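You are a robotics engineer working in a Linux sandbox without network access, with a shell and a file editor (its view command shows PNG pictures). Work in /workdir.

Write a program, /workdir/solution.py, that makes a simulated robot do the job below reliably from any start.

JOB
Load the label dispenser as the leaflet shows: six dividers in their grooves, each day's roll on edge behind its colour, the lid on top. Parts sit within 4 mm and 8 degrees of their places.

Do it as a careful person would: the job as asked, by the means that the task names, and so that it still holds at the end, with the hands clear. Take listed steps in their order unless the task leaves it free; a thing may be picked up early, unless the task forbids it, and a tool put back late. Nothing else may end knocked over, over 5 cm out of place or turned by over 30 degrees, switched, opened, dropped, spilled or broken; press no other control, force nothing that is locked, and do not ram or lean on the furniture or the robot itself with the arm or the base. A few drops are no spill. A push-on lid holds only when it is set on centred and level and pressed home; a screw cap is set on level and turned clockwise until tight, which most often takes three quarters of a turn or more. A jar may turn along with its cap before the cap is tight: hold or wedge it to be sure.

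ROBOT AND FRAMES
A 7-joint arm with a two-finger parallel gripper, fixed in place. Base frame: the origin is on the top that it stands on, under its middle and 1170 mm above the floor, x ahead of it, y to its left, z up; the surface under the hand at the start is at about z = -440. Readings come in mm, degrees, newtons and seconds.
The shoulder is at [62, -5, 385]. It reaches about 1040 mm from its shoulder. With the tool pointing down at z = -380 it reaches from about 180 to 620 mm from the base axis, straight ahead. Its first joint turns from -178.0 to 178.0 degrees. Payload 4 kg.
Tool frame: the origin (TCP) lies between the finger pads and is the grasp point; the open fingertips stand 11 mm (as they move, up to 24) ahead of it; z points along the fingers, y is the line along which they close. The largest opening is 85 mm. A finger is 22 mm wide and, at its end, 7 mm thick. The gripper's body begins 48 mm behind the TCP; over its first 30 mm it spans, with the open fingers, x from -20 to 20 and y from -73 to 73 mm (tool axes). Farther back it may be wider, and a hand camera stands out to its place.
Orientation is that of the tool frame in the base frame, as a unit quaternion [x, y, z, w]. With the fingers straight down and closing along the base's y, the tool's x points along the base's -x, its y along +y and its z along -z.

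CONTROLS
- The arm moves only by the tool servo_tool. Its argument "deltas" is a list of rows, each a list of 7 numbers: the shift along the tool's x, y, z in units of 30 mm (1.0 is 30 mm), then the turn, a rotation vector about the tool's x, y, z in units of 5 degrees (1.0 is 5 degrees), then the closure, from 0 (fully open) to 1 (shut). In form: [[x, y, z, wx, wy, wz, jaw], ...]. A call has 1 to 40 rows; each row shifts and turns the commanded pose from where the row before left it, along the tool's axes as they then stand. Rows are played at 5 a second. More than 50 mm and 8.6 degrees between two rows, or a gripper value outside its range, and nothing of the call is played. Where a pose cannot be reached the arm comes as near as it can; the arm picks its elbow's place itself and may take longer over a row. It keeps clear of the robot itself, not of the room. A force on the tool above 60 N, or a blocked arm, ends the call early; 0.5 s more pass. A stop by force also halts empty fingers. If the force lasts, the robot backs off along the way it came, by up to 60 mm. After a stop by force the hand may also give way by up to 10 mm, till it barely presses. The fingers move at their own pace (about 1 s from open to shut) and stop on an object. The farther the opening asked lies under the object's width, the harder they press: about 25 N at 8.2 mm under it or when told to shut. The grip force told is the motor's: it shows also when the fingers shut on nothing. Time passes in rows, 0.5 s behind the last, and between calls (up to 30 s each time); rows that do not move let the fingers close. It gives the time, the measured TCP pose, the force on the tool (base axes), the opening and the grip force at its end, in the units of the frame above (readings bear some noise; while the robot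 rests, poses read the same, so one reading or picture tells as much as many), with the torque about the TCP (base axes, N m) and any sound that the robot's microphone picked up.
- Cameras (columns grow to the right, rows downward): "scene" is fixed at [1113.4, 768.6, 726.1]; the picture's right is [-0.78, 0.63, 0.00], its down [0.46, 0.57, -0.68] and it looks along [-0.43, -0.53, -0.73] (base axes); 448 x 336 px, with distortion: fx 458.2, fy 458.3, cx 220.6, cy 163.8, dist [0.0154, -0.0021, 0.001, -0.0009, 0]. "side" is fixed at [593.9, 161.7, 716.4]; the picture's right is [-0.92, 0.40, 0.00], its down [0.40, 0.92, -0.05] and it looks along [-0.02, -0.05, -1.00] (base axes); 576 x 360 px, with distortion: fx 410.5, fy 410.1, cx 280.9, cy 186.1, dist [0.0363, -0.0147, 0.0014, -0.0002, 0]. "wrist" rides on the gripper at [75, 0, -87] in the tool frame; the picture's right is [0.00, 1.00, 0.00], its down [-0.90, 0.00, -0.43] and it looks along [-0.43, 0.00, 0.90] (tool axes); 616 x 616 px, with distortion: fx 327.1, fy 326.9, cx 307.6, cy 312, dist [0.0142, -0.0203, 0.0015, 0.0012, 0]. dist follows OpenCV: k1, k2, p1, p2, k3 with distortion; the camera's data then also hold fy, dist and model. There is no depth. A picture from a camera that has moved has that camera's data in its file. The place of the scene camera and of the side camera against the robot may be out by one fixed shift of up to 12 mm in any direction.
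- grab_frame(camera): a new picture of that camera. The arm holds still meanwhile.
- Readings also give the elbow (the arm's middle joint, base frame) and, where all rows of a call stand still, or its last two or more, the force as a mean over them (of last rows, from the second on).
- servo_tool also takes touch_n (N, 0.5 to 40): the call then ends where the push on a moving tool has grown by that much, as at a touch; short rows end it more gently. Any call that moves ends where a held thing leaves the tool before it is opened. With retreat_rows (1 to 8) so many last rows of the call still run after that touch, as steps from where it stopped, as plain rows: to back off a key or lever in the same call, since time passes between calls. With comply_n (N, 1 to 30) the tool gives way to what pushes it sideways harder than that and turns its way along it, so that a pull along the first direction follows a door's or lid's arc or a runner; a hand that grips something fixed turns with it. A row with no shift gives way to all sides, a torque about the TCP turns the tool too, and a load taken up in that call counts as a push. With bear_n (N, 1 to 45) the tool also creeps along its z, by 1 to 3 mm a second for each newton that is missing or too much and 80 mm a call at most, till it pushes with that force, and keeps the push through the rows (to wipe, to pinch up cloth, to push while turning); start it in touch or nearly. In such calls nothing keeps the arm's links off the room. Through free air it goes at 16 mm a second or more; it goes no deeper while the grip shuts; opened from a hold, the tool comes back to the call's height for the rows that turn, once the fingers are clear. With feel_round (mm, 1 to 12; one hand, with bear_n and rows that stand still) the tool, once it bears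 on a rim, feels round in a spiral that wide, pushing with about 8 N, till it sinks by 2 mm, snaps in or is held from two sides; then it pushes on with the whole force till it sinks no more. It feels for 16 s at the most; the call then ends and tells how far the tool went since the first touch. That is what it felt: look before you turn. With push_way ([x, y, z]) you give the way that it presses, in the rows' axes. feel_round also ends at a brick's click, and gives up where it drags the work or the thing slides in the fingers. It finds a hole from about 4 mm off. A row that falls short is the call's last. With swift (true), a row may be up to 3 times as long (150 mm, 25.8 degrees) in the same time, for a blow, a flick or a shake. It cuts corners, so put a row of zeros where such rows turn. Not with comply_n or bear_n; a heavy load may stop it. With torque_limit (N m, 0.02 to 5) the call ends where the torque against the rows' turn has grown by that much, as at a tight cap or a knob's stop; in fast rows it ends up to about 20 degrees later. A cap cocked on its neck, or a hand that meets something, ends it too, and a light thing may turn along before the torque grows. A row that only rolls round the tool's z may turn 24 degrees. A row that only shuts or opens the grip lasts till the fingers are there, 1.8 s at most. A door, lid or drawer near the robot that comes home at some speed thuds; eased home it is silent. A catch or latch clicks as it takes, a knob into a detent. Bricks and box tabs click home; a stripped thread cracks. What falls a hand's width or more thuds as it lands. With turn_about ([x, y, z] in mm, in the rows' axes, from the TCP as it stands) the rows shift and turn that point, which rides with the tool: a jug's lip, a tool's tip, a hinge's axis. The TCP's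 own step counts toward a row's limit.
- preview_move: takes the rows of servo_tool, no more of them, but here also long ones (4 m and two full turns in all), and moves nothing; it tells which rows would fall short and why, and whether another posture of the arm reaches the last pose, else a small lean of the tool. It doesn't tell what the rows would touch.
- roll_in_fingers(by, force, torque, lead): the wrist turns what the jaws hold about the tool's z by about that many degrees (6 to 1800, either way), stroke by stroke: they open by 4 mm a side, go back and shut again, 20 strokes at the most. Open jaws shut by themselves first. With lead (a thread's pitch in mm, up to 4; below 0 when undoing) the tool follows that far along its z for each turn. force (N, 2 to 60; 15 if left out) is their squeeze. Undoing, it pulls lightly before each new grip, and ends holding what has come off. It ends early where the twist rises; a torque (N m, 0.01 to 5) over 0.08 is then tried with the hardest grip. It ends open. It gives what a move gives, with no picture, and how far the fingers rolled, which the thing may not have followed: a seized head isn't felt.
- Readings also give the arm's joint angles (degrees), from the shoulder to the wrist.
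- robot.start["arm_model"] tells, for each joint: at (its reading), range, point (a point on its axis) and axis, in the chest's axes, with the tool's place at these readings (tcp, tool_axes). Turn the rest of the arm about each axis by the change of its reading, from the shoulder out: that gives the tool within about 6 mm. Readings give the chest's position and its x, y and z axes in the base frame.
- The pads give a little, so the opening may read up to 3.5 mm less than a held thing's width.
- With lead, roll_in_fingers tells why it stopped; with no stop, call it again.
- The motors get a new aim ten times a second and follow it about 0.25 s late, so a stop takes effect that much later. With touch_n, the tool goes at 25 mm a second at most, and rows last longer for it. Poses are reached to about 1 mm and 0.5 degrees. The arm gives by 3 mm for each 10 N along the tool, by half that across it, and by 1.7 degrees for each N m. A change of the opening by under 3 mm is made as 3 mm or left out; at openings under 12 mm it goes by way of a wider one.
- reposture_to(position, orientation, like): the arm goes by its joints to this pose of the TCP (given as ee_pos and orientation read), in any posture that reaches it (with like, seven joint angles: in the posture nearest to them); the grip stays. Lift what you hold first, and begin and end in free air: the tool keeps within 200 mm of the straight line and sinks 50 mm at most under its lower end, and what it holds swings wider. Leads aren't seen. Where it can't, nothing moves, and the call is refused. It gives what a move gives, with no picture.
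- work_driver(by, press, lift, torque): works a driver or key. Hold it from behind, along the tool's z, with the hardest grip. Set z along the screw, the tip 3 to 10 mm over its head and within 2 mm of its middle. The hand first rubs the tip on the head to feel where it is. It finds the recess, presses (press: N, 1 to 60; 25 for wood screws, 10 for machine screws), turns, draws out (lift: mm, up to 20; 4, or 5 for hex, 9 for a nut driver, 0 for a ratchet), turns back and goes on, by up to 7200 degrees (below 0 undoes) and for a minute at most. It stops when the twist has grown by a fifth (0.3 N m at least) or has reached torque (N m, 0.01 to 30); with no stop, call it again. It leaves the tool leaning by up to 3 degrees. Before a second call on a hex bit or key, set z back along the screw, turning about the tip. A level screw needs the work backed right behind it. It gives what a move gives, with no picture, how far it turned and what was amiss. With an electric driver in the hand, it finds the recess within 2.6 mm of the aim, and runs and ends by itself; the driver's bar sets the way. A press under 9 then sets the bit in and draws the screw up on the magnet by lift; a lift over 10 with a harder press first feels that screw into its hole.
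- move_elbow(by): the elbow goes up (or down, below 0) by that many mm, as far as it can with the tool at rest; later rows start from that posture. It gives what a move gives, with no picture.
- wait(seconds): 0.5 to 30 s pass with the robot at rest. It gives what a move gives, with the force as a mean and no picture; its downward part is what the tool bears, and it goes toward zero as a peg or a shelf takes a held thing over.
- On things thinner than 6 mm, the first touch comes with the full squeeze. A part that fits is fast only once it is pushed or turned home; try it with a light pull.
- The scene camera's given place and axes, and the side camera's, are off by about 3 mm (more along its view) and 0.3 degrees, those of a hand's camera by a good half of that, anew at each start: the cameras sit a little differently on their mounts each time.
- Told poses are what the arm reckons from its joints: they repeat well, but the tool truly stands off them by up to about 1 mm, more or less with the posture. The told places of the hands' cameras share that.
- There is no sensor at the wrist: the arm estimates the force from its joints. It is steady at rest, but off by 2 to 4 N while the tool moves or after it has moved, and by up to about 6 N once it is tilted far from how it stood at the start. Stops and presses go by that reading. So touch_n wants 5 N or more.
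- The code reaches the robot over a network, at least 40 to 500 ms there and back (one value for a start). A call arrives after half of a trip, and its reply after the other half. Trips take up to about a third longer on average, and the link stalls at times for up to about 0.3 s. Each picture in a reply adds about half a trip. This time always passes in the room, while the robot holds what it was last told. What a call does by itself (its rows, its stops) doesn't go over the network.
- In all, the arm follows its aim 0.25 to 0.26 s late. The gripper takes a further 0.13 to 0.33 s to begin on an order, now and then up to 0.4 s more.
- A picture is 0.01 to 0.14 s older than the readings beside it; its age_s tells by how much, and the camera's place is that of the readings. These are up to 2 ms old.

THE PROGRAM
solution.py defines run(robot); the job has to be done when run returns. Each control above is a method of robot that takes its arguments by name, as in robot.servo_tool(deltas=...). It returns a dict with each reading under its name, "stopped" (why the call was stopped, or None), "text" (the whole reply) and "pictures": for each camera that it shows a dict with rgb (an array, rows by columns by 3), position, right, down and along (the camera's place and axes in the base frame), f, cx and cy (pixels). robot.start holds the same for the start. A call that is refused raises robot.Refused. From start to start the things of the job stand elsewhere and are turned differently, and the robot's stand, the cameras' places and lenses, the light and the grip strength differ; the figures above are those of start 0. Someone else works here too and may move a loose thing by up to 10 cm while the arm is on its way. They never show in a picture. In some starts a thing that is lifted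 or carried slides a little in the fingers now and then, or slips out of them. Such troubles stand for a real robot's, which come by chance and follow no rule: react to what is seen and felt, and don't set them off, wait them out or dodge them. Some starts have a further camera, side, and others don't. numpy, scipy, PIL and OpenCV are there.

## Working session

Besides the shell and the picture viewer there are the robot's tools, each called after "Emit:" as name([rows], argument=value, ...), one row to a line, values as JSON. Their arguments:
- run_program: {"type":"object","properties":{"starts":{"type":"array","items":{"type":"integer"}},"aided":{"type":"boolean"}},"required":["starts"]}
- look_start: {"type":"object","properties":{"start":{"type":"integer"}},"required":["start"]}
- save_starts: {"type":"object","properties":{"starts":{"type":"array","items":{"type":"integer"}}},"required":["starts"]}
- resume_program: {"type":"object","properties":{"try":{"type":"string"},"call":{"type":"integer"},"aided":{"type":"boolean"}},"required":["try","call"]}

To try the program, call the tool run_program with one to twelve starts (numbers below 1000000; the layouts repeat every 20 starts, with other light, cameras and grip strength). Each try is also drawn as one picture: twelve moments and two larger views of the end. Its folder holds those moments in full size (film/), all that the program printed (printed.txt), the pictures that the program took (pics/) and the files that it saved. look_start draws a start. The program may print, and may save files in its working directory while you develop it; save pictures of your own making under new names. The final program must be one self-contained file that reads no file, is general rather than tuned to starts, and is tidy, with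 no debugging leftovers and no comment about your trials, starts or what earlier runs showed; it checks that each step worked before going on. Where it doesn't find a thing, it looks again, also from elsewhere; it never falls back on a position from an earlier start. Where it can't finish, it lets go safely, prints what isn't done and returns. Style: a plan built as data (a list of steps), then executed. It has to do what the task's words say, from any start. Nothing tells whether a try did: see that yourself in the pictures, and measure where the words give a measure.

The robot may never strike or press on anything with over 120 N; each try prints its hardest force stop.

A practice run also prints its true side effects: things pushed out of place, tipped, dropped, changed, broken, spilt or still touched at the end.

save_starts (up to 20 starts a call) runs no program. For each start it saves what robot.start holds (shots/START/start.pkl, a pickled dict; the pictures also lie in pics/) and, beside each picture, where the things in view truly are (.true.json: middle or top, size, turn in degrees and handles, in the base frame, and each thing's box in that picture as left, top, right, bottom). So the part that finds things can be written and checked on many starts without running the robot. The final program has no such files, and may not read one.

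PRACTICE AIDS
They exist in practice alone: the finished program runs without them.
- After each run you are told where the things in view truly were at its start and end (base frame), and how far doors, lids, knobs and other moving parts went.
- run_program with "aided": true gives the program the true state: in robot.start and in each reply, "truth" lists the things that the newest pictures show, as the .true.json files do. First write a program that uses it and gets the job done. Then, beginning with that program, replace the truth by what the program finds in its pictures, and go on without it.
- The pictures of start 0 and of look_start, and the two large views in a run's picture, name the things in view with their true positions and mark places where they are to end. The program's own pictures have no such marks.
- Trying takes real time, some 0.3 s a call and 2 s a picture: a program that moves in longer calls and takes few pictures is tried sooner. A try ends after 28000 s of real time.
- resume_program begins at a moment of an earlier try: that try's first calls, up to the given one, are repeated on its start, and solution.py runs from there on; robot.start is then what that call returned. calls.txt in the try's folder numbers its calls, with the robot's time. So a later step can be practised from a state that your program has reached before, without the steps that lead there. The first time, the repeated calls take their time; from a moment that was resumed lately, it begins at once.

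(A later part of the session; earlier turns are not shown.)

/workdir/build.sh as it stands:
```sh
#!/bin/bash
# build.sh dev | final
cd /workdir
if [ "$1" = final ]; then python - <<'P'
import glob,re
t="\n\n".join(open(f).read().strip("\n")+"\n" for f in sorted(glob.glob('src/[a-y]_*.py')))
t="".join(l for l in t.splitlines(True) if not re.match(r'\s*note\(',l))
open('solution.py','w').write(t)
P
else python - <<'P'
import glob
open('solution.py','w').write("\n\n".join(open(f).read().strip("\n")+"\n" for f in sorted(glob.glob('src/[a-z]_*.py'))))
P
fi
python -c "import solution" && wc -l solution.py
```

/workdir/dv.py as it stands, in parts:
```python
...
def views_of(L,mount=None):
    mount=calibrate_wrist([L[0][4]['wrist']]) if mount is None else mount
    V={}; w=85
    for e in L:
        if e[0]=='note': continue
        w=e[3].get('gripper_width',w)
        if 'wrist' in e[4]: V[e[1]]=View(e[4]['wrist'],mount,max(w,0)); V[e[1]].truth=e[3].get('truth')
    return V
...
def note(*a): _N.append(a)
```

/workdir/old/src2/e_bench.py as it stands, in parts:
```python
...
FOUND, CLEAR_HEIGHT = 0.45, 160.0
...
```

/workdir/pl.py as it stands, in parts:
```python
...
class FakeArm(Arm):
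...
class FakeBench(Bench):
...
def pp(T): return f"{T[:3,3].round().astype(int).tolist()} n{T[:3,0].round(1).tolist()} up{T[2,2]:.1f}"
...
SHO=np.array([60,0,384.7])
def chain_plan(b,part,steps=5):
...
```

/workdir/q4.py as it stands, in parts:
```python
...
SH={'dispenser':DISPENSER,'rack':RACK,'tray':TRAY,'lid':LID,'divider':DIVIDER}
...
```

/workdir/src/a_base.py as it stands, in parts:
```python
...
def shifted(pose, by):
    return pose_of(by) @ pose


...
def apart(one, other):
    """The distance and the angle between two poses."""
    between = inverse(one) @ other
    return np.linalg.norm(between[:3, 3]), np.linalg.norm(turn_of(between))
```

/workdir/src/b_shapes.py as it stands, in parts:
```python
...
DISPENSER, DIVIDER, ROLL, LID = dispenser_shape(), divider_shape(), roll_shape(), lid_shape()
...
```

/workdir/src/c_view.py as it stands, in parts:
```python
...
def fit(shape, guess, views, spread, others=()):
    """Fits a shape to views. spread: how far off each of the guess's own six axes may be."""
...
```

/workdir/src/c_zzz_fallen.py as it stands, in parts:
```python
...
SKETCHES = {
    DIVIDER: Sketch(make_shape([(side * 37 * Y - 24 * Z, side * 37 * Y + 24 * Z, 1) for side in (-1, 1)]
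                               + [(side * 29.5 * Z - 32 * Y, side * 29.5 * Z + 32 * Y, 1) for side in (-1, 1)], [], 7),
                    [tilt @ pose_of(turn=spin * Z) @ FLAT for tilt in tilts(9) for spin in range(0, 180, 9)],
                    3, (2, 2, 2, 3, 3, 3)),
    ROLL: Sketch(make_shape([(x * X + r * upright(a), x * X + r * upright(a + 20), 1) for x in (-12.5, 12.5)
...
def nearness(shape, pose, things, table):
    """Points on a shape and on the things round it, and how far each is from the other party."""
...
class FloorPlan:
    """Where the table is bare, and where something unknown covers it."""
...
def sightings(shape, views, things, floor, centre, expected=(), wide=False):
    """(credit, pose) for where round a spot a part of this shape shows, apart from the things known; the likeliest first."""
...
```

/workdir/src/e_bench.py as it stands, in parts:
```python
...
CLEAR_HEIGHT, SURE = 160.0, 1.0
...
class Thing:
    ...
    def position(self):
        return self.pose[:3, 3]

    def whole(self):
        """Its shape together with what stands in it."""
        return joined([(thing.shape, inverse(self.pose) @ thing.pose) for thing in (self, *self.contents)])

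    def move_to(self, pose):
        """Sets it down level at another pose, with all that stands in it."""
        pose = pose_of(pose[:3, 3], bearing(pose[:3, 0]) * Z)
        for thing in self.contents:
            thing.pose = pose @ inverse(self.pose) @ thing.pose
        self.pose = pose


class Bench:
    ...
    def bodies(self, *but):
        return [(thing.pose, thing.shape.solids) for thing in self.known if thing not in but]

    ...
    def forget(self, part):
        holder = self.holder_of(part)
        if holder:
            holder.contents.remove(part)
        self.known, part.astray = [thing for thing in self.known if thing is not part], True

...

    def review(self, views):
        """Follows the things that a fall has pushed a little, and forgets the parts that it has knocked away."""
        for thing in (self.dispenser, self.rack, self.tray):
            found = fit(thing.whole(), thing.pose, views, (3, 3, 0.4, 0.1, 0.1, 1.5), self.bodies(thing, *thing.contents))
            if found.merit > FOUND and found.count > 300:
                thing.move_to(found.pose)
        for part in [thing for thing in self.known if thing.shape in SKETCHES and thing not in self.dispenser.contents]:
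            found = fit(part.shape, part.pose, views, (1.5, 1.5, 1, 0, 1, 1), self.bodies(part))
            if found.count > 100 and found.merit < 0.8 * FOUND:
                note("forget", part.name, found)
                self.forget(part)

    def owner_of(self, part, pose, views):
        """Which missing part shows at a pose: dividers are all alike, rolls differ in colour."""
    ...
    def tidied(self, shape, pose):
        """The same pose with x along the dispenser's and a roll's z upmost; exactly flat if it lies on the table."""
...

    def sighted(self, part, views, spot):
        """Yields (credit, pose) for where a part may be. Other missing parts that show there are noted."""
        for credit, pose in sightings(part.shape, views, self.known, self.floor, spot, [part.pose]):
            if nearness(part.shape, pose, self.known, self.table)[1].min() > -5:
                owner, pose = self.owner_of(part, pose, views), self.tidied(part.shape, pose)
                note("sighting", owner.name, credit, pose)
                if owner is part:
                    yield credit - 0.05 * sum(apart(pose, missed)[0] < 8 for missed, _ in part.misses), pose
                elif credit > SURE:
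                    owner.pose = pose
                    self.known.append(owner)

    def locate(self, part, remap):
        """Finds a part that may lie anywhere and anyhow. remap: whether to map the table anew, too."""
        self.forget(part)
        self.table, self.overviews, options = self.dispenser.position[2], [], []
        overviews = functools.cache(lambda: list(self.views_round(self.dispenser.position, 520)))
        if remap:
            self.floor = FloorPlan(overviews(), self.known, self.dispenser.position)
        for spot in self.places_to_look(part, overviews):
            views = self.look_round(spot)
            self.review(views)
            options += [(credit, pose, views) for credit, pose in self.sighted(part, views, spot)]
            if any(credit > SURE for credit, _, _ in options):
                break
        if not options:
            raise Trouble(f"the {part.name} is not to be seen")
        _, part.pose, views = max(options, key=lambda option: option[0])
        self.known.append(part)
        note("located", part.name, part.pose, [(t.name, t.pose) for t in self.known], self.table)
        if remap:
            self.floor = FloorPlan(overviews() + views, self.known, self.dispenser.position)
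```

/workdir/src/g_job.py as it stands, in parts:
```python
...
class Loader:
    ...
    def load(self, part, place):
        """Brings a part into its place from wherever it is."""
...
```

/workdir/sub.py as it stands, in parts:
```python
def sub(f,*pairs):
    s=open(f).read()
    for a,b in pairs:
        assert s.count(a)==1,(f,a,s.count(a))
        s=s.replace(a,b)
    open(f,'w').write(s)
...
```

View /workdir/v/b.png

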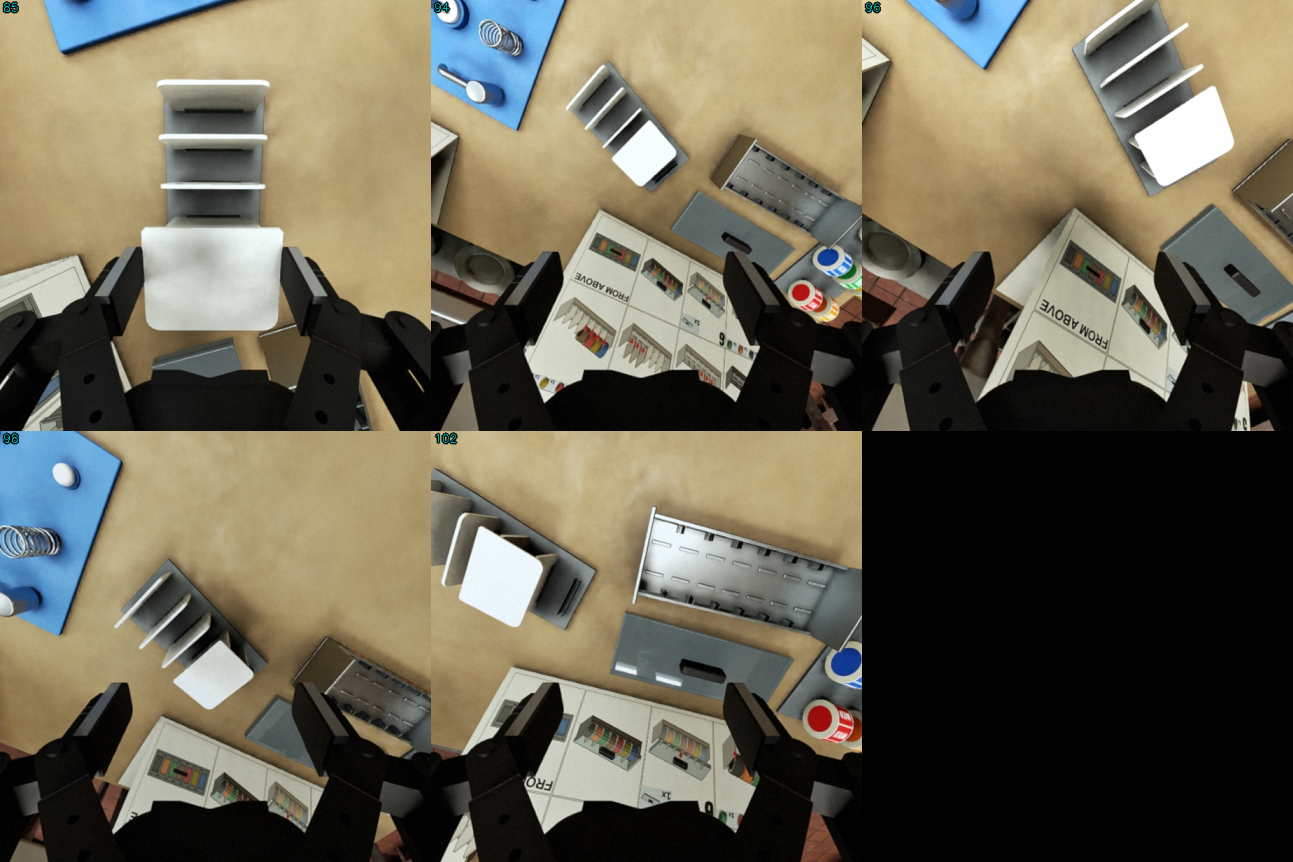

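View /workdir/v/a.png

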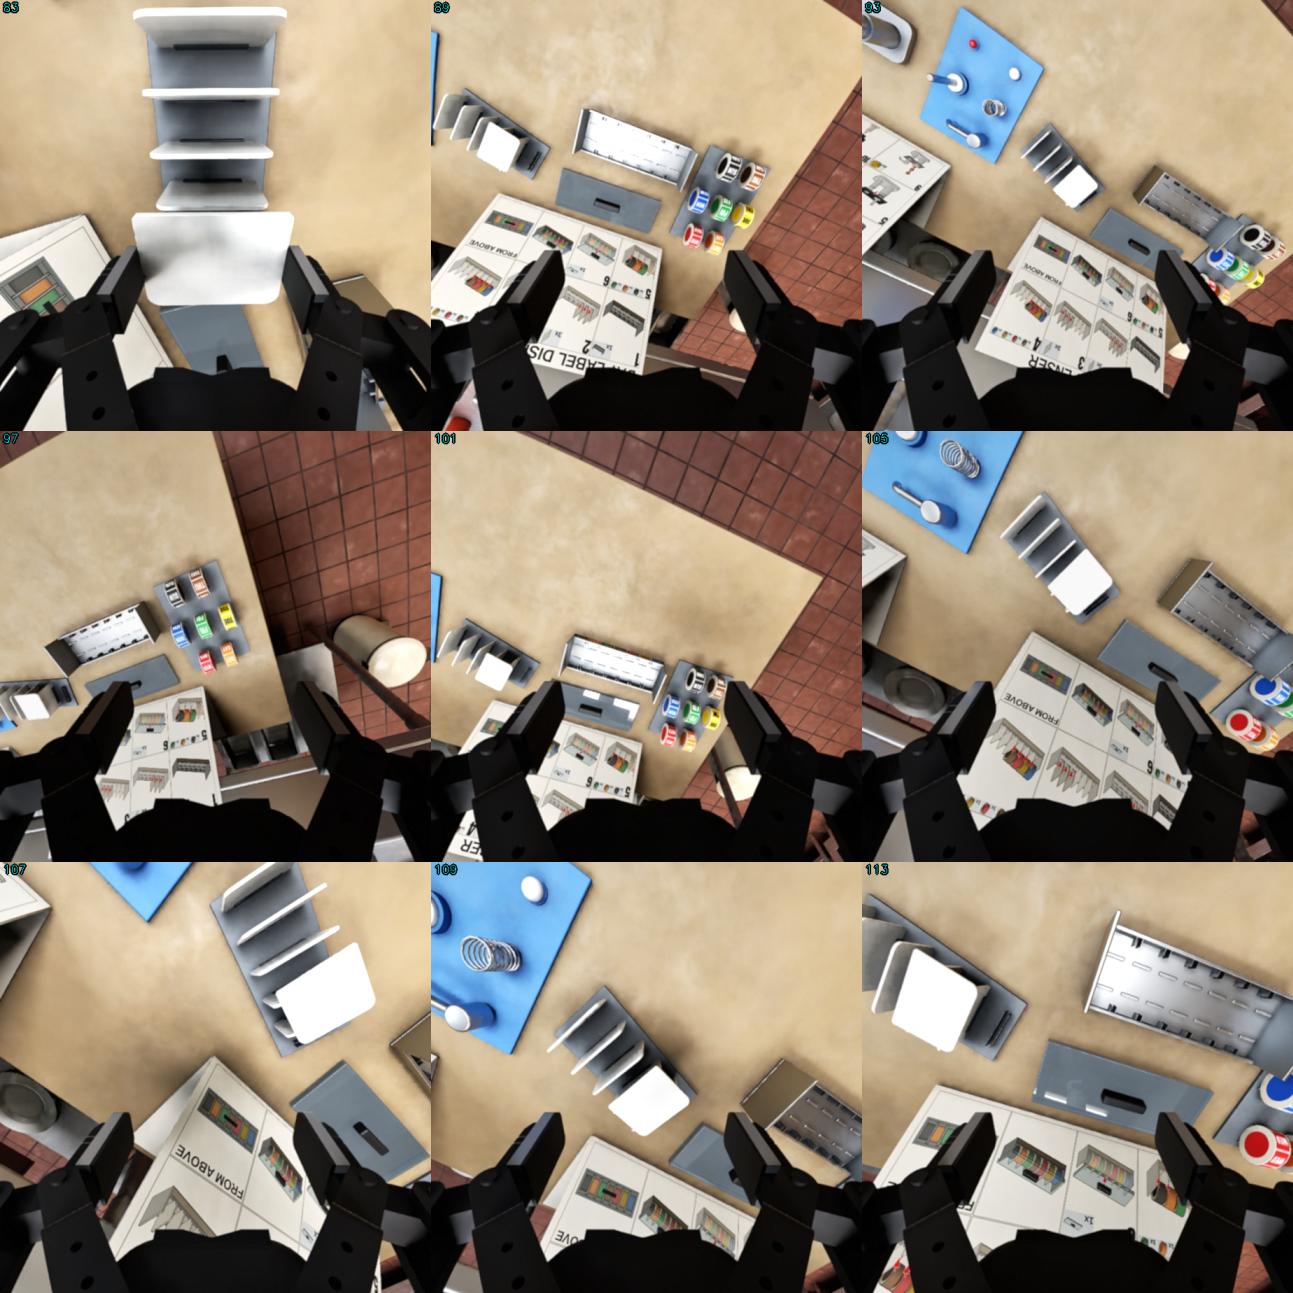

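```bash
cd /workdir; cat sub.py; cat > /tmp/e.py <<'EOF'
import sys; sys.path.insert(0,'/workdir')
from sub import *
sub('src/e_bench.py',
('''    def review(self, views):
        """Follows the things that a fall has pushed a little, and forgets the parts that it has knocked away."""
        for thing in (self.dispenser, self.rack, self.tray):
            found = fit(thing.whole(), thing.pose, views, (3, 3, 0.4, 0.1, 0.1, 1.5), self.bodies(thing, *thing.contents))
            if found.merit > FOUND and found.count > 300:
                thing.move_to(found.pose)
        for part in [thing for thing in self.known if thing.shape in SKETCHES and thing not in self.dispenser.contents]:
            found = fit(part.shape, part.pose, views, (1.5, 1.5, 1, 0, 1, 1), self.bodies(part))
            if found.count > 100 and found.merit < 0.8 * FOUND:
                note("forget", part.name, found)
                self.forget(part)
''','''    def follow_holders(self, views):
        """Follows the things that a fall has pushed a little."""
        for thing in (self.dispenser, self.rack, self.tray):
            found = fit(thing.whole(), thing.pose, views, (3, 3, 0.4, 0.1, 0.1, 1.5), self.bodies(thing, *thing.contents))
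            if found.merit > FOUND and found.count > 300:
                thing.move_to(found.pose)

    def doubtful(self, views):
        """The parts that do not show where they were: a fall may have knocked them away, or may hide them."""
        parts = [thing for thing in self.known if thing.shape in SKETCHES and thing not in self.dispenser.contents]
        fits = [fit(part.shape, part.pose, views, (1.5, 1.5, 1, 0, 1, 1), self.bodies(part)) for part in parts]
        return [part for part, found in zip(parts, fits) if found.count > 100 and found.merit < 0.8 * FOUND]
'''),
('''    def sighted(self, part, views, spot):
        """Yields (credit, pose) for where a part may be. Other missing parts that show there are noted."""
        for credit, pose in sightings(part.shape, views, self.known, self.floor, spot, [part.pose]):
            if nearness(part.shape, pose, self.known, self.table)[1].min() > -5:
                owner, pose = self.owner_of(part, pose, views), self.tidied(part.shape, pose)
                note("sighting", owner.name, credit, pose)
                if owner is part:
                    yield credit - 0.05 * sum(apart(pose, missed)[0] < 8 for missed, _ in part.misses), pose
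                elif credit > SURE:
                    owner.pose = pose
                    self.known.append(owner)
''','''    def sighted(self, part, views, spot, ignored=()):
        """Yields (credit, pose, views) for where a part may be. Other missing parts that show there are noted."""
        things = [thing for thing in self.known if thing not in ignored]
        for credit, pose in sightings(part.shape, views, things, self.floor, spot, [part.pose]):
            if nearness(part.shape, pose, things, self.table)[1].min() > -5:
                owner, pose = self.owner_of(part, pose, views), self.tidied(part.shape, pose)
                note("sighting", owner.name, credit, pose)
                if owner is part:
                    yield credit - 0.05 * sum(apart(pose, missed)[0] < 8 for missed, _ in part.misses), pose, views
                elif credit > SURE:
                    owner.pose = pose
                    things.append(owner)
                    self.known.append(owner)
'''),
('''            self.review(views)
            options += [(credit, pose, views) for credit, pose in self.sighted(part, views, spot)]
            if any(credit > SURE for credit, _, _ in options):
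                break
''','''            self.follow_holders(views)
            options += self.sighted(part, views, spot)
            if not sure() and (doubtful := self.doubtful(views)):
                options += self.sighted(part, views, spot, doubtful)
            if sure():
                break
'''),
('''        self.table, self.overviews, options = self.dispenser.position[2], [], []
''','''        self.table, self.overviews, options = self.dispenser.position[2], [], []

        def sure():
            return any(credit > SURE for credit, _, _ in options)

'''),
('''        self.known.append(part)
        note("located"''','''        self.known.append(part)
        for other in self.doubtful(views):
            if other is not part:
                note("forget", other.name)
                self.forget(other)
        note("located"'''))
EOF
python /tmp/e.py; cat dv.py lg.py | head -120; cat pl.py
```

```text
def sub(f,*pairs):
    s=open(f).read()
    for a,b in pairs:
        assert s.count(a)==1,(f,a,s.count(a))
        s=s.replace(a,b)
    open(f,'w').write(s)
def between(f,a,b,new):
    s=open(f).read(); assert s.count(a)==1,(a,s.count(a)); i=s.index(a); j=s.index(b,i); open(f,'w').write(s[:i]+new+s[j:])
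import glob,pickle,json,numpy as np,cv2
from PIL import Image
from tools import montage,start,truth,crop
for f in sorted(glob.glob('src/[a-y]_*.py')): exec(compile(open(f).read(),f,'exec'))
def draw(view,items,k=2,others=(),gamma=1):
    im=cv2.resize((255*(view.rgb/255)**gamma).astype(np.uint8),None,fx=k,fy=k,interpolation=cv2.INTER_CUBIC)
    for it in items:
        sh,pose=it[:2]; col=it[2] if len(it)>2 else (255,0,255)
        P=apply(pose,sh.points); ok=view.sees(P,[(pose,sh.solids),*others])&(np.abs((sh.normals*unit(apply(inverse(pose),view.eye)-sh.points)).sum(1))<0.088)
        for u in view.project(P)[0][ok]: cv2.circle(im,tuple(np.round((u+.5)*k-.5).astype(int)),1,col,-1)
    return im
def label(im,t):
    im=np.ascontiguousarray(im); cv2.putText(im,t,(4,16),0,.55,(0,0,0),3); cv2.putText(im,t,(4,16),0,.55,(0,255,255),1); return im
def p6(T): return np.r_[T[:3,3],turn_of(T)].round(2)
np.set_printoptions(suppress=True,linewidth=200)
def load(run):
    d=run if '/' in str(run) else sorted(glob.glob(f'runs/{int(run):03d}_*'))[0]
    L=pickle.load(open(d+'/log.pkl','rb')); out=[]
    for e in L:
        if e[0]!='note':
            for p in e[4].values():
                if p['rgb'].ndim<3 or p['rgb'].shape[-1]==1: p['rgb']=cv2.imdecode(p['rgb'],1)
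        out.append(e)
    return out
def views_of(L,mount=None):
    mount=calibrate_wrist([L[0][4]['wrist']]) if mount is None else mount
    V={}; w=85
    for e in L:
        if e[0]=='note': continue
        w=e[3].get('gripper_width',w)
        if 'wrist' in e[4]: V[e[1]]=View(e[4]['wrist'],mount,max(w,0)); V[e[1]].truth=e[3].get('truth')
    return V
def notes(L,n): return [e[2] for e in L if e[0]=='note' and e[1]==n]
_N=[]
def note(*a): _N.append(a)
from dv import *
import sys
def fmt(a):
    if isinstance(a,tuple) and a and isinstance(a[0],str) and a[0]=='fit': return f"<{a[2]:.2f} n{a[3]} {np.r_[a[1][:3,3],bearing(a[1][:3,0])].round(1).tolist()}>"
    if isinstance(a,np.ndarray) and a.shape==(4,4): return str(p6(a).round(1).tolist())
    if isinstance(a,np.ndarray): return str(a.round(0).astype(int).tolist())
    if isinstance(a,(list,tuple)): return '['+' '.join(fmt(x) for x in a)+']'
    if isinstance(a,(float,np.floating)): return f'{a:.2f}'
    return str(a)
def raw(d): return pickle.load(open(d+'/log.pkl','rb'))
def show(d,lo=0,hi=9999,keys=None):
    for e in raw(d):
        if not lo<=e[1]<=hi: continue
        if e[0]=='note':
            if keys is None or e[2][0] in keys: print(e[1],*[fmt(a) for a in e[2]])
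        elif e[0]=='preview_move':
            if 'short' in e[3]['text']: print(e[1],'PREVIEW',e[3]['text'][:200])
        elif e[0]!='start' and e[0]!='grab_frame' and ((e[3].get('stopped') and 'as much as' not in e[3]['stopped']) or 'sound' in e[3]['text'] or 'out of reach' in e[3]['text']):
            print(e[1],'>>',e[3].get('stopped'),[l[:160] for l in e[3]['text'].split('\n') if 'reach' in l or 'sound' in l])
if __name__=='__main__':
    d=glob.glob('runs/'+sys.argv[1].replace('/','_start'))[0]
    show(d,int(sys.argv[2]),int(sys.argv[3]),sys.argv[4].split(',') if len(sys.argv)>4 else None)
from q4 import *
class FakeArm(Arm):
    def __init__(s,shoulder): s.shoulder=shoulder; s.aim=np.eye(4); s.upper_arm,s.forearm,s.most_pitch=420.75,314.4,126.
    def can_follow(s,g): return True
class FakeBench(Bench):
    def __init__(s,arm,things,table,floor):
        s.arm,s.known,s.table,s.floor=arm,things,table,floor
        for t in things:
            if t.name in('dispenser','rack','tray','lid'): setattr(s,t.name,t)
        for h in (s.dispenser,s.rack):
            if not h.contents: h.contents=[t for t in things[:-1] if t.shape is DIVIDER and abs((inverse(h.pose)@t.pose)[1,3])<4 and abs((inverse(h.pose)@t.pose)[0,3])<100 and t.pose[2,2]>.99]
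def tl(T): return f"{T[:3,3].round().astype(int).tolist()} lean{lean_angle(T):.0f}>{bearing(T[:3,2]):.0f} hd{heading_of(T):.0f}"
def pp(T): return f"{T[:3,3].round().astype(int).tolist()} n{T[:3,0].round(1).tolist()} up{T[2,2]:.1f}"
CACHE={}
SHO=np.array([60,0,384.7])
def chain_plan(b,part,steps=5):
    k=sum(t.shape is part.shape and np.linalg.norm(t.position-b.dispenser.position)<110 for t in b.known if t is not part)
    goal=b.dispenser.pose@(pose_of((PITCH*(min(k,5)-2.5),0,35)) if part.shape is DIVIDER else pose_of((PITCH*(min(k,6)-3),0,32.5)))
    part.astray=True; out=[]; t0=time.time()
    for _ in range(steps):
        p=Planner(b.arm,b,part,goal)
        if 'l' in CACHE: p.__dict__['links']=CACHE['l']
        g=p.loading_grip()
        if g: out.append('LOAD'); break
        r=p.transfer()
        if CACHE.get('on'): CACHE['l']=p.links
        if not r:
            try: g,sh=p.drag()
            except Trouble: out.append('FAIL'); break
            out.append(f'DRAG c{_N[-1][1]:.0f} {sh[:2].round()} {tl(part.pose@g.take)}'); part.pose=shifted(part.pose,sh); continue
        g,st=r
        out.append(f'c{_N[-1][2]:.0f} w{g.width:.0f} L{lean_angle(part.pose@g.take):.0f}/{lean_angle(st@g.hold):.0f} {pp(st)}'); part.pose=b.tidied(part.shape,st)
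    return ' | '.join(out)+f' {time.time()-t0:.0f}s'
import dv; _N=dv._N
if __name__=='__main__':
  for a in sys.argv[1:]:
    run,ns=a.split(':'); L=load('runs/'+run.replace('/','_start')); V=views_of(L)
    for n in map(int,ns.split(',')):
        e=[e for e in L if e[0]=='note' and e[2][0]=='located' and e[1]==n][0]
        th=[Thing(k,SH.get(k,ROLL),p) for k,p in e[2][3]]
        vs=[v for k,v in V.items() if k<=n+(8 if run.startswith('012') else 0)][-8:]
        b=FakeBench(FakeArm(SHO),th,th[0].position[2],FloorPlan(vs,th,th[0].position))
        print(run,n,pp(th[-1].pose),'=>',chain_plan(b,th[-1]),flush=True)
```

```bash
cd /workdir; cat > q14.py <<'EOF'
from pl import *
for run,n0,ns,exp in (('023/5',69,(94,96,98,102),None),('023/6',71,(105,107,109,113),None)):
    L=load('runs/'+run.replace('/','_start')); V=views_of(L)
    e=[e for e in L if e[0]=='note' and e[2][0]=='located' and e[1]==n0][0]
    th=[Thing(k,SH.get(k,ROLL),p) for k,p in e[2][3]]
    st=[e for e in L if e[0]=='note' and e[2][0]=='transfer'][0][2][6]
    vs=[v for k,v in V.items() if k<=n0][-8:]
    b=FakeBench(FakeArm(SHO),th,th[0].position[2],FloorPlan(vs,th,th[0].position))
    part=th.pop(); views=[V[k] for k in ns]
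    for expected in (st,shifted(st,40*Z)):
        part.pose=expected; t=time.time()
        o=list(b.sighted(part,views,st[:3,3]*(1,1,0)+b.table*Z))
        print(run,[(round(c,2),pp(p)) for c,p,_ in o[:3]],round(time.time()-t))
    part.pose=o[0][1]; b.known.append(part); print([t.name for t in b.doubtful(views)])
    print(chain_plan(b,part))
EOF
OMP_NUM_THREADS=1 python q14.py
```

```text
023/5 [(np.float64(1.47), '[531, 290, -373] n[0.0, 0.0, 1.0] up0.0'), (np.float64(1.47), '[531, 290, -373] n[0.0, 0.0, 1.0] up0.0'), (np.float64(1.47), '[531, 290, -373] n[0.0, 0.0, 1.0] up0.0')] 17
023/5 [(np.float64(1.47), '[531, 290, -373] n[0.0, 0.0, 1.0] up0.0'), (np.float64(1.47), '[531, 290, -373] n[0.0, 0.0, 1.0] up0.0'), (np.float64(1.47), '[531, 290, -373] n[0.0, 0.0, 1.0] up0.0')] 16
[]
c142 w75 L45/45 [531, 289, -345] n[-1.0, -0.2, 0.0] up1.0 | LOAD 15s
023/6 [(np.float64(1.2), '[518, 309, -373] n[-0.0, 0.0, 1.0] up0.0'), (np.float64(1.19), '[518, 309, -372] n[0.0, 0.0, 1.0] up0.0'), (np.float64(1.19), '[518, 309, -373] n[-0.0, 0.0, 1.0] up0.0')] 17
023/6 [(np.float64(1.2), '[518, 309, -373] n[-0.0, 0.0, 1.0] up0.0'), (np.float64(1.19), '[518, 309, -372] n[0.0, 0.0, 1.0] up0.0'), (np.float64(1.19), '[518, 309, -373] n[-0.0, 0.0, 1.0] up0.0')] 17
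[]
c154 w75 L45/45 [522, 341, -345] n[-1.0, -0.2, 0.0] up1.0 | LOAD 16s
```

```bash
cd /workdir; ./build.sh dev
```

```text
2113 solution.py
```

Emit:
run_program(starts=[5,6,3,4], aided=true)

```text
start 5: the program ran to its end; ended at 331 s after 170 calls; force stops 0; side effects: none; picture: runs/024_start5/film.png
truly, at the start (base frame, mm): label dispenser middle [597.0, 56.0, -405.0], turned 94.0 degrees; divider middle [517.0, 240.0, -404.0], turned 74.0 degrees; divider middle [525.0, 271.0, -404.0], turned 74.0 degrees; divider middle [534.0, 303.0, -404.0], turned 74.0 degrees; divider middle [543.0, 335.0, -404.0], turned 74.0 degrees; divider middle [552.0, 367.0, -404.0], turned 74.0 degrees; divider middle [561.0, 399.0, -404.0], turned 74.0 degrees; monday label roll middle [547.0, -125.0, -406.0], turned -3.0 degrees; tuesday label roll middle [541.0, -236.0, -406.0], turned -3.0 degrees; wednesday label roll middle [458.0, -148.0, -406.0], turned -3.0 degrees; thursday label roll middle [631.0, -213.0, -406.0], turned -3.0 degrees; friday label roll middle [544.0, -180.0, -406.0], turned -3.0 degrees; saturday label roll middle [455.0, -204.0, -406.0], turned -3.0 degrees; sunday label roll middle [634.0, -157.0, -406.0], turned -3.0 degrees; dispenser lid middle [477.0, 52.0, -422.0], turned 91.0 degrees
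truly, at the end (base frame, mm): label dispenser middle [597.0, 56.0, -405.0], turned 94.0 degrees; divider middle [603.0, -24.0, -405.0], turned 94.0 degrees; divider middle [601.0, 8.0, -405.0], turned 94.0 degrees; divider middle [598.0, 40.0, -405.0], turned 94.0 degrees; divider middle [544.0, 336.0, -404.0], turned 74.0 degrees; divider middle [553.0, 368.0, -404.0], turned 74.0 degrees; divider middle [562.0, 400.0, -404.0], turned 74.0 degrees; monday label roll middle [547.0, -125.0, -406.0], turned -3.0 degrees; tuesday label roll middle [541.0, -236.0, -406.0], turned -3.0 degrees; wednesday label roll middle [458.0, -148.0, -406.0], turned -3.0 degrees; thursday label roll middle [631.0, -213.0, -406.0], turned -3.0 degrees; friday label roll middle [544.0, -180.0, -406.0], turned -3.0 degrees; saturday label roll middle [455.0, -204.0, -406.0], turned -3.0 degrees; sunday label roll middle [634.0, -157.0, -406.0], turned -3.0 degrees; dispenser lid middle [477.0, 52.0, -422.0], turned 91.0 degrees; roll cradle middle [545.0, -180.0, -435.0], turned 87.0 degrees
Trying to stand divider 2 in its groove: the arm stopped: test drop
Trying to stand divider 3 in its groove: the arm stopped: test drop
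The dispenser is loaded and its lid is on.

start 6: the program ran to its end; ended at 1702 s after 627 calls; force stops 0; side effects: none; picture: runs/024_start6/film.png
truly, at the start (base frame, mm): label dispenser middle [609.0, 65.0, -405.0], turned 92.0 degrees; divider middle [499.0, 262.0, -404.0], turned 75.0 degrees; divider middle [508.0, 294.0, -404.0], turned 75.0 degrees; divider middle [516.0, 326.0, -404.0], turned 75.0 degrees; divider middle [525.0, 357.0, -404.0], turned 75.0 degrees; divider middle [534.0, 389.0, -404.0], turned 75.0 degrees; divider middle [543.0, 421.0, -404.0], turned 75.0 degrees; monday label roll middle [560.0, -104.0, -406.0], turned 2.0 degrees; tuesday label roll middle [565.0, -216.0, -406.0], turned 2.0 degrees; wednesday label roll middle [474.0, -135.0, -406.0], turned 2.0 degrees; thursday label roll middle [652.0, -184.0, -406.0], turned 2.0 degrees; friday label roll middle [563.0, -160.0, -406.0], turned 2.0 degrees; saturday label roll middle [476.0, -191.0, -406.0], turned 2.0 degrees; sunday label roll middle [649.0, -128.0, -406.0], turned 2.0 degrees; dispenser lid middle [468.0, 84.0, -422.0], turned 91.0 degrees
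truly, at the end (base frame, mm): label dispenser middle [624.0, 53.0, -405.0], turned 95.0 degrees; divider middle [631.0, -28.0, -405.0], turned 95.0 degrees; divider middle [620.0, 14.0, -417.0], turned 69.0 degrees; divider middle [517.0, 327.0, -404.0], turned 74.0 degrees; divider middle [526.0, 358.0, -404.0], turned 74.0 degrees; divider middle [535.0, 390.0, -404.0], turned 74.0 degrees; divider middle [543.0, 422.0, -404.0], turned 74.0 degrees; monday label roll middle [560.0, -104.0, -406.0], turned 2.0 degrees; tuesday label roll middle [565.0, -216.0, -406.0], turned 2.0 degrees; wednesday label roll middle [474.0, -135.0, -406.0], turned 2.0 degrees; thursday label roll middle [652.0, -184.0, -406.0], turned 2.0 degrees; friday label roll middle [563.0, -160.0, -406.0], turned 2.0 degrees; saturday label roll middle [476.0, -191.0, -406.0], turned 2.0 degrees; sunday label roll middle [649.0, -128.0, -406.0], turned 2.0 degrees; dispenser lid middle [468.0, 84.0, -422.0], turned 91.0 degrees; divider holder middle [521.0, 343.0, -431.0], turned 74.0 degrees
Trying to stand divider 1 in its groove: the arm stopped: test drop
Trying to stand divider 1 in its groove: the divider is not to be gripped as it has to be
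Trying to stand divider 2 in its groove: the arm stopped: test drop
Trying to stand divider 2 in its groove: the fingers missed the divider
Trying to stand divider 2 in its groove: the hand cannot get at the divider
Trying to stand divider 2 in its groove: the hand cannot get at the divider
Trying to stand divider 2 in its groove: the hand cannot get at the divider
Trying to stand divider 2 in its groove: the hand cannot get at the divider
Trying to stand divider 2 in its groove: the fingers met something above the divider
Trying to stand divider 2 in its groove: the hand cannot get at the divider
    ~~~~~~~~~~~~~~^^^^^^^^^
  File "solution.py", line 1878, in rearrange
    return self.drag(part, *planner.drag())
           ~~~~~~~~~^^^^^^^^^^^^^^^^^^^^^^^
  File "solution.py", line 1867, in drag
    short = arm.feel(shifted(tool, -8 * Z), 5, 3)
  File "solution.py", line 1048, in feel
    stopped = self.play(self.route(self.aim, [goal], stride, False), touch_n=force)
  File "solution.py", line 1017, in play
    self.state = self.robot.servo_tool(deltas=rows_through(part, self.opening), **options)
                 ~~~~~~~~~~~~~~~~~~~~~^^^^^^^^^^^^^^^^^^^^^^^^^^^^^^^^^^^^^^^^^^^^^^^^^^^^
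  File "solution.py", line 2092, in call
    raise RuntimeError("call cap")
RuntimeError: call cap

start 3: the program ran to its end; ended at 917 s after 358 calls; force stops 0; side effects: none; picture: runs/024_start3/film.png
truly, at the start (base frame, mm): label dispenser middle [599.0, 49.0, -405.0], turned 109.0 degrees; divider middle [533.0, 225.0, -404.0], turned 115.0 degrees; divider middle [518.0, 255.0, -404.0], turned 115.0 degrees; divider middle [504.0, 285.0, -404.0], turned 115.0 degrees; divider middle [490.0, 314.0, -404.0], turned 115.0 degrees; divider middle [476.0, 344.0, -404.0], turned 115.0 degrees; divider middle [462.0, 374.0, -404.0], turned 115.0 degrees; monday label roll middle [559.0, -134.0, -406.0], turned -1.0 degrees; tuesday label roll middle [557.0, -246.0, -406.0], turned -1.0 degrees; wednesday label roll middle [470.0, -161.0, -406.0], turned -1.0 degrees; thursday label roll middle [645.0, -219.0, -406.0], turned -1.0 degrees; friday label roll middle [558.0, -190.0, -406.0], turned -1.0 degrees; saturday label roll middle [469.0, -217.0, -406.0], turned -1.0 degrees; sunday label roll middle [646.0, -163.0, -406.0], turned -1.0 degrees; dispenser lid middle [461.0, 60.0, -422.0], turned 90.0 degrees
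truly, at the end (base frame, mm): label dispenser middle [599.0, 48.0, -405.0], turned 109.0 degrees; divider middle [625.0, -27.0, -405.0], turned 109.0 degrees; divider middle [614.0, 3.0, -405.0], turned -71.0 degrees; divider middle [604.0, 33.0, -405.0], turned -71.0 degrees; divider middle [491.0, 312.0, -404.0], turned 115.0 degrees; divider middle [476.0, 342.0, -404.0], turned 115.0 degrees; divider middle [462.0, 374.0, -404.0], turned 115.0 degrees; monday label roll middle [559.0, -134.0, -406.0], turned -1.0 degrees; tuesday label roll middle [557.0, -246.0, -406.0], turned -1.0 degrees; wednesday label roll middle [470.0, -161.0, -406.0], turned -1.0 degrees; thursday label roll middle [645.0, -219.0, -406.0], turned -1.0 degrees; friday label roll middle [558.0, -190.0, -406.0], turned -1.0 degrees; saturday label roll middle [469.0, -217.0, -406.0], turned -1.0 degrees; sunday label roll middle [646.0, -163.0, -406.0], turned -1.0 degrees; dispenser lid middle [461.0, 60.0, -422.0], turned 90.0 degrees; divider holder middle [497.0, 299.0, -431.0], turned 115.0 degrees
Trying to stand divider 2 in its groove: the arm stopped: test drop
Trying to stand divider 3 in its groove: the arm stopped: test drop
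Trying to stand divider 3 in its groove: the arm stopped: stopped in row 3: the held thing left the tool; the commanded pose is now the measured one
The dispenser is loaded and its lid is on.

start 4: the program ran to its end; ended at 913 s after 393 calls; force stops 0; side effects: none; picture: runs/024_start4/film.png
truly, at the start (base frame, mm): label dispenser middle [629.0, 52.0, -405.0], turned 96.0 degrees; divider middle [524.0, 240.0, -404.0], turned 90.0 degrees; divider middle [524.0, 273.0, -404.0], turned 90.0 degrees; divider middle [525.0, 306.0, -404.0], turned 90.0 degrees; divider middle [525.0, 339.0, -404.0], turned 90.0 degrees; divider middle [525.0, 372.0, -404.0], turned 90.0 degrees; divider middle [525.0, 405.0, -404.0], turned 90.0 degrees; monday label roll middle [540.0, -124.0, -406.0], turned -7.0 degrees; tuesday label roll middle [525.0, -235.0, -406.0], turned -7.0 degrees; wednesday label roll middle [449.0, -140.0, -406.0], turned -7.0 degrees; thursday label roll middle [616.0, -218.0, -406.0], turned -7.0 degrees; friday label roll middle [532.0, -179.0, -406.0], turned -7.0 degrees; saturday label roll middle [441.0, -196.0, -406.0], turned -7.0 degrees; sunday label roll middle [623.0, -163.0, -406.0], turned -7.0 degrees; dispenser lid middle [496.0, 90.0, -422.0], turned 90.0 degrees
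truly, at the end (base frame, mm): label dispenser middle [629.0, 52.0, -405.0], turned 96.0 degrees; divider middle [637.0, -28.0, -405.0], turned -84.0 degrees; divider middle [634.0, 4.0, -405.0], turned 95.0 degrees; divider middle [630.0, 36.0, -405.0], turned -84.0 degrees; divider middle [525.0, 341.0, -404.0], turned 90.0 degrees; divider middle [525.0, 374.0, -404.0], turned 90.0 degrees; divider middle [525.0, 407.0, -404.0], turned 90.0 degrees; monday label roll middle [540.0, -124.0, -406.0], turned -7.0 degrees; tuesday label roll middle [525.0, -235.0, -406.0], turned -7.0 degrees; wednesday label roll middle [449.0, -140.0, -406.0], turned -7.0 degrees; thursday label roll middle [616.0, -218.0, -406.0], turned -7.0 degrees; friday label roll middle [532.0, -179.0, -406.0], turned -7.0 degrees; saturday label roll middle [441.0, -196.0, -406.0], turned -7.0 degrees; sunday label roll middle [623.0, -163.0, -406.0], turned -7.0 degrees; dispenser lid middle [496.0, 90.0, -422.0], turned 90.0 degrees; divider holder middle [525.0, 325.0, -431.0], turned 90.0 degrees
Trying to stand divider 1 in its groove: the arm stopped: test drop
Trying to stand divider 1 in its groove: the divider is not to be gripped as it has to be
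Trying to stand divider 3 in its groove: the arm stopped: test drop
Trying to stand divider 3 in its groove: the fingers missed the divider
The dispenser is loaded and its lid is on.
```

```bash
cd /workdir; for s in 5 3 4 6; do echo == $s; python rc.py 024/$s | cut -c1-200 | head -70; done
```

```text
== 5
65   DROP divider 0 3
96 located divider [601, 9, -406] n[-0.06, 1.0, 0.02] up1.00 credit 1.01 err [0, 1, -1]
105   down 1.01
106   gripped 2.80
111   DROP divider 1 3
170 located divider [598, 41, -406] n[-0.07, 1.0, 0.01] up1.00 credit 0.96 err [0, 1, -1]
== 3
64   DROP divider 4 11
93 located divider [584, 78, -416] n[0.01, 0.01, 1.0] up0.00 credit 1.02 err [-1, -1, -1]
97   transfer c243 n0 w60 [584, 78, -409] lean1>-139 hd39 -> [482, 328, -374] n[0.0, 0.0, 1.0] up0.00 [482, 328, -367] lean0>-95 hd-5
97   down 0.41
98   gripped 59.60
104   loose 0.71 [-0.9, 0.6, 0.4, -1.1, -0.6, -0.5]
106   set down [0.2, -0.4, -0.0, 0.1, 0.1, 0.2]
121 located divider [483, 328, -373] n[0.01, 0.0, 1.0] up0.00 credit 1.36 err [-1, -1, -1]
127   transfer c142 n0 w75 [482, 311, -362] lean45>86 hd-94 -> [496, 298, -345] n[-0.57, -0.82, 0.0] up1.00 [490, 288, -328] lean45>55 hd55
127   down 0.78
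128   gripped 74.80
135   loose 0.75 [0.6, 0.0, -2.9, 0.2, -0.4, 0.4]
137   set down [0.7, 0.2, 0.2, 0.3, -0.0, 0.1]
152 located divider [496, 297, -345] n[0.57, 0.82, -0.0] up1.00 credit 1.26 err [0, -1, -1]
157   down 0.56
158   gripped 2.70
173 OK
185   DROP divider 6 11
256 located divider [606, 56, -422] n[0.21, 0.09, -0.97] up0.17 credit 0.94 err [-1, -1, -1]
262   transfer c203 n0 w60 [609, 73, -400] lean26>49 hd72 -> [482, 328, -374] n[-0.0, -0.0, -1.0] up0.00 [503, 326, -355] lean15>-5 hd-5
262   down 0.70
265   gripped 60.10
272   loose 0.22 [1.7, 2.6, 2.3, 2.6, 0.8, -0.7]
274 >> in row 3: the held thing left the tool; the commanded pose is now t  11 [503, 325, -345] lean15>-5 hd-5 [42, 108, -1, 55, 60, 13, -105]
304 located divider [485, 317, -373] n[0.01, 0.01, 1.0] up0.01 credit 1.41 err [0, -1, -1]
310   transfer c87 n0 w75 [481, 300, -366] lean44>79 hd78 -> [618, -13, -346] n[-0.66, -0.75, 0.0] up1.00 [614, -18, -329] lean45>49 hd-131
310   down 0.81
311   gripped 74.80
318   loose 0.91 [-0.8, 0.1, -2.1, -0.1, 1.3, 0.3]
320   set down [-0.3, -0.6, -0.0, -0.3, 0.2, 0.1]
337 located divider [616, -16, -346] n[0.66, 0.75, 0.0] up1.00 credit 1.09 err [0, -1, -1]
342   down 0.67
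343   gripped 2.70
358 OK
== 4
40   DROP divider 7 12
69 located divider [637, -11, -416] n[0.02, 0.0, 1.0] up-0.02 credit 1.16 err [0, 0, -1]
73   drag c219 [610, -17, -388] lean0>-88 hd0 [-38, 14, 0] short 6.02
87 located divider [630, -14, -419] n[0.09, 0.04, 1.0] up0.05 credit 1.05 err [-1, 0, -4]
92   transfer c250 n0 w75 [620, -7, -402] lean27>-40 hd-31 -> [523, 291, -373] n[0.0, 0.0, 1.0] up0.00 [523, 279, -357] lean30>90 hd90
92   down 0.82
95   gripped 75.30
102   loose 0.80 [2.1, 0.5, -0.0, 0.6, 3.5, -5.9]
104   set down [0.2, 0.9, 0.5, -0.3, 0.2, -0.1]
121 located divider [523, 291, -373] n[0.0, 0.0, 1.0] up-0.00 credit 1.49 err [-1, 0, -1]
126   transfer c207 n0 w75 [523, 291, -370] lean0>-131 hd90 -> [524, 291, -373] n[0.0, 0.0, 1.0] up0.00 [524, 291, -370] lean0>-90 hd-90
126   down 0.96
127   gripped 74.50
133   loose 0.76 [0.7, 0.1, -1.1, -0.3, -1.8, 0.5]
135   set down [-1.5, -1.4, -0.9, 0.2, -0.3, 0.2]
152 located divider [524, 292, -373] n[0.01, 0.0, 1.0] up0.00 credit 1.47 err [0, 0, -1]
158   transfer c116 n0 w75 [524, 290, -362] lean45>91 hd-90 -> [524, 357, -345] n[-0.87, -0.5, 0.0] up1.00 [514, 351, -343] lean45>30 hd30
158   down 0.41
159   gripped 74.80
166   loose 0.81 [-2.0, -0.1, -2.7, 0.3, -0.9, 0.4]
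168   set down [0.4, -0.3, 1.0, -0.2, 0.1, -0.1]
170 TROUBLE the divider is not to be gripped as it has to be
200 located divider [524, 357, -345] n[0.87, 0.5, 0.0] up1.00 credit 1.33 err [0, 0, -1]
205   down 1.34
206   gripped 2.70
221 OK
258   DROP divider 10 12
287 located divider [623, 18, -399] n[-0.07, 0.84, 0.53] up0.78 credit 1.10 err [0, 0, 0]
292   transfer c68 n0 w3 [605, -11, -355] lean33>78 hd4 -> [425, 334, -411] n[-0.87, -0.5, 0.0] up1.00 [444, 301, -371] lean30>120 hd120
292   down 0.38
293   gripped 5.70
295 TROUBLE the fingers missed the divider
327 located divider [622, 18, -399] n[-0.07, 0.84, 0.53] up0.78 credit 1.09 err [-1, 0, 0]
332   transfer c95 n0 w3 [605, -11, -355] lean33>79 hd3 -> [425, 334, -411] n[-0.87, -0.5, 0.0] up1.00 [444, 301, -371] lean30>120 hd120
332   down 0.57
333   gripped 4.30
340   loose 0.93 [0.8, 0.2, 0.1, -0.2, -0.9, 0.3]
342   set down [0.5, 1.0, -1.7, -0.1, 0.1, -0.2]
357 located divider [424, 335, -410] n[0.86, 0.51, -0.0] up1.00 credit 1.41 err [-1, 0, 0]
362   down 0.66
363   gripped 2.70
393 OK
== 6
40   DROP divider 4 12
71 located divider [534, 120, -430] n[-0.26, -0.0, -0.97] up0.26 credit 1.46 err [-1, -1, 1]
76   transfer c261 n0 w75 [539, 120, -420] lean15>3 hd2 -> [522, 342, -374] n[-0.0, -0.0, -1.0] up0.00 [523, 344, -362] lean30>74 hd74
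76   down 0.37
77   gripped 74.90
84   loose 0.80 [0.6, -0.1, -1.4, -0.9, -0.9, 0.5]
86   set down [1.3, 0.4, -0.3, -0.0, -0.1, 0.2]
101 located divider [521, 341, -372] n[0.01, 0.0, 1.0] up0.00 credit 1.27 err [-1, -1, 0]
107   transfer c154 n0 w75 [521, 339, -366] lean45>74 hd-107 -> [522, 342, -345] n[-0.97, -0.24, 0.0] up1.00 [515, 340, -343] lean45>14 hd14
107   down 0.90
108   gripped 74.90
115   loose 0.76 [0.4, 0.0, -0.3, 0.7, -0.0, 0.3]
117   set down [1.6, -0.9, -0.6, 0.1, 0.3, 0.0]
190 located divider [520, 345, -347] n[0.97, 0.24, -0.0] up-1.00 credit 1.17 err [-1, 2, -3]
196   transfer c211 n0 w3 [530, 303, -330] lean46>102 hd-75 -> [386, -193, -403] n[0.87, -0.5, 0.0] up0.00 [394, -178, -360] lean45>-120 hd-120
196   down 0.75
197   gripped 2.90
204   loose 0.92 [-0.4, 0.6, -2.2, -3.2, 0.2, -0.6]
206   set down [-0.6, -0.2, 0.7, -0.1, -0.1, -0.0]
223 located divider [386, -189, -404] n[-0.87, 0.5, 0.0] up0.01 credit 1.16 err [-2, 0, -1]
229   transfer c53 n0 w3 [395, -175, -360] lean45>-120 hd60 -> [512, 310, -345] n[-0.97, -0.24, 0.0] up1.00 [522, 268, -328] lean45>104 hd104
229   down 0.15
230   gripped 2.90
237   loose 0.77 [-0.1, 1.7, -1.2, -0.3, 0.4, 0.0]
239   set down [2.4, 0.1, -2.3, -0.3, 0.3, 0.0]
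241 TROUBLE the divider is not to be gripped as it has to be
271 located divider [511, 308, -345] n[0.97, 0.23, -0.0] up1.00 credit 1.06 err [-1, 0, -1]
276   down 0.54
277   gripped 2.90
297 OK
311   DROP divider 8 12
356 located divider [601, 26, -417] n[0.15, 0.38, 0.91] up0.15 credit 1.03 err [-2, -1, 0]
362   transfer c295 n0 w60 [598, 28, -396] lean11>-83 hd49 -> [522, 342, -373] n[0.0, 0.0, 1.0] up0.00 [513, 344, -354] lean15>-16 hd-16
362   down 1.98
365   gripped 0.00
367 TROUBLE the fingers missed the divider
413 located divider [611, 163, -402] n[-0.08, 1.0, -0.03] up-1.00 credit 1.02 err [-13, 110, 3]
413 TROUBLE the hand cannot get at the divider
443 located divider [611, 163, -402] n[-0.08, 1.0, -0.04] up-1.00 credit 1.06 err [-13, 110, 3]
443 TROUBLE the hand cannot get at the divider
473 located divider [609, 164, -403] n[-0.07, 1.0, -0.03] up-1.00 credit 1.07 err [-15, 111, 2]
473 TROUBLE the hand cannot get at the divider
503 located divider [611, 163, -401] n[-0.08, 1.0, -0.04] up-1.00 credit 1.05 err [-13, 110, 4]
503 TROUBLE the hand cannot get at the divider
533 located divider [608, 162, -402] n[-0.09, 0.99, -0.09] up1.00 credit 1.05 err [-16, 109, 3]
539   transfer c28 n0 w75 [608, 156, -375] lean10>95 hd-85 -> [385, -193, -411] n[-0.97, 0.26, 0.0] up1.00 [393, -195, -385] lean15>165 hd-15
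539   down 13.86
540 TROUBLE the fingers met something above the divider
572 located divider [618, 163, -402] n[-0.08, 0.99, -0.08] up-1.00 credit 1.04 err [-6, 110, 3]
572 TROUBLE the hand cannot get at the divider
602 located divider [618, 163, -402] n[-0.08, 0.99, -0.08] up-1.00 credit 1.07 err [-6, 110, 3]
607   drag c321 [590, 160, -365] lean0>6 hd90 [17, -6, 0] short 27.53
623 located divider [610, 165, -403] n[-0.06, 1.0, -0.01] up-1.00 credit 1.09 err [-14, 112, 2]
```

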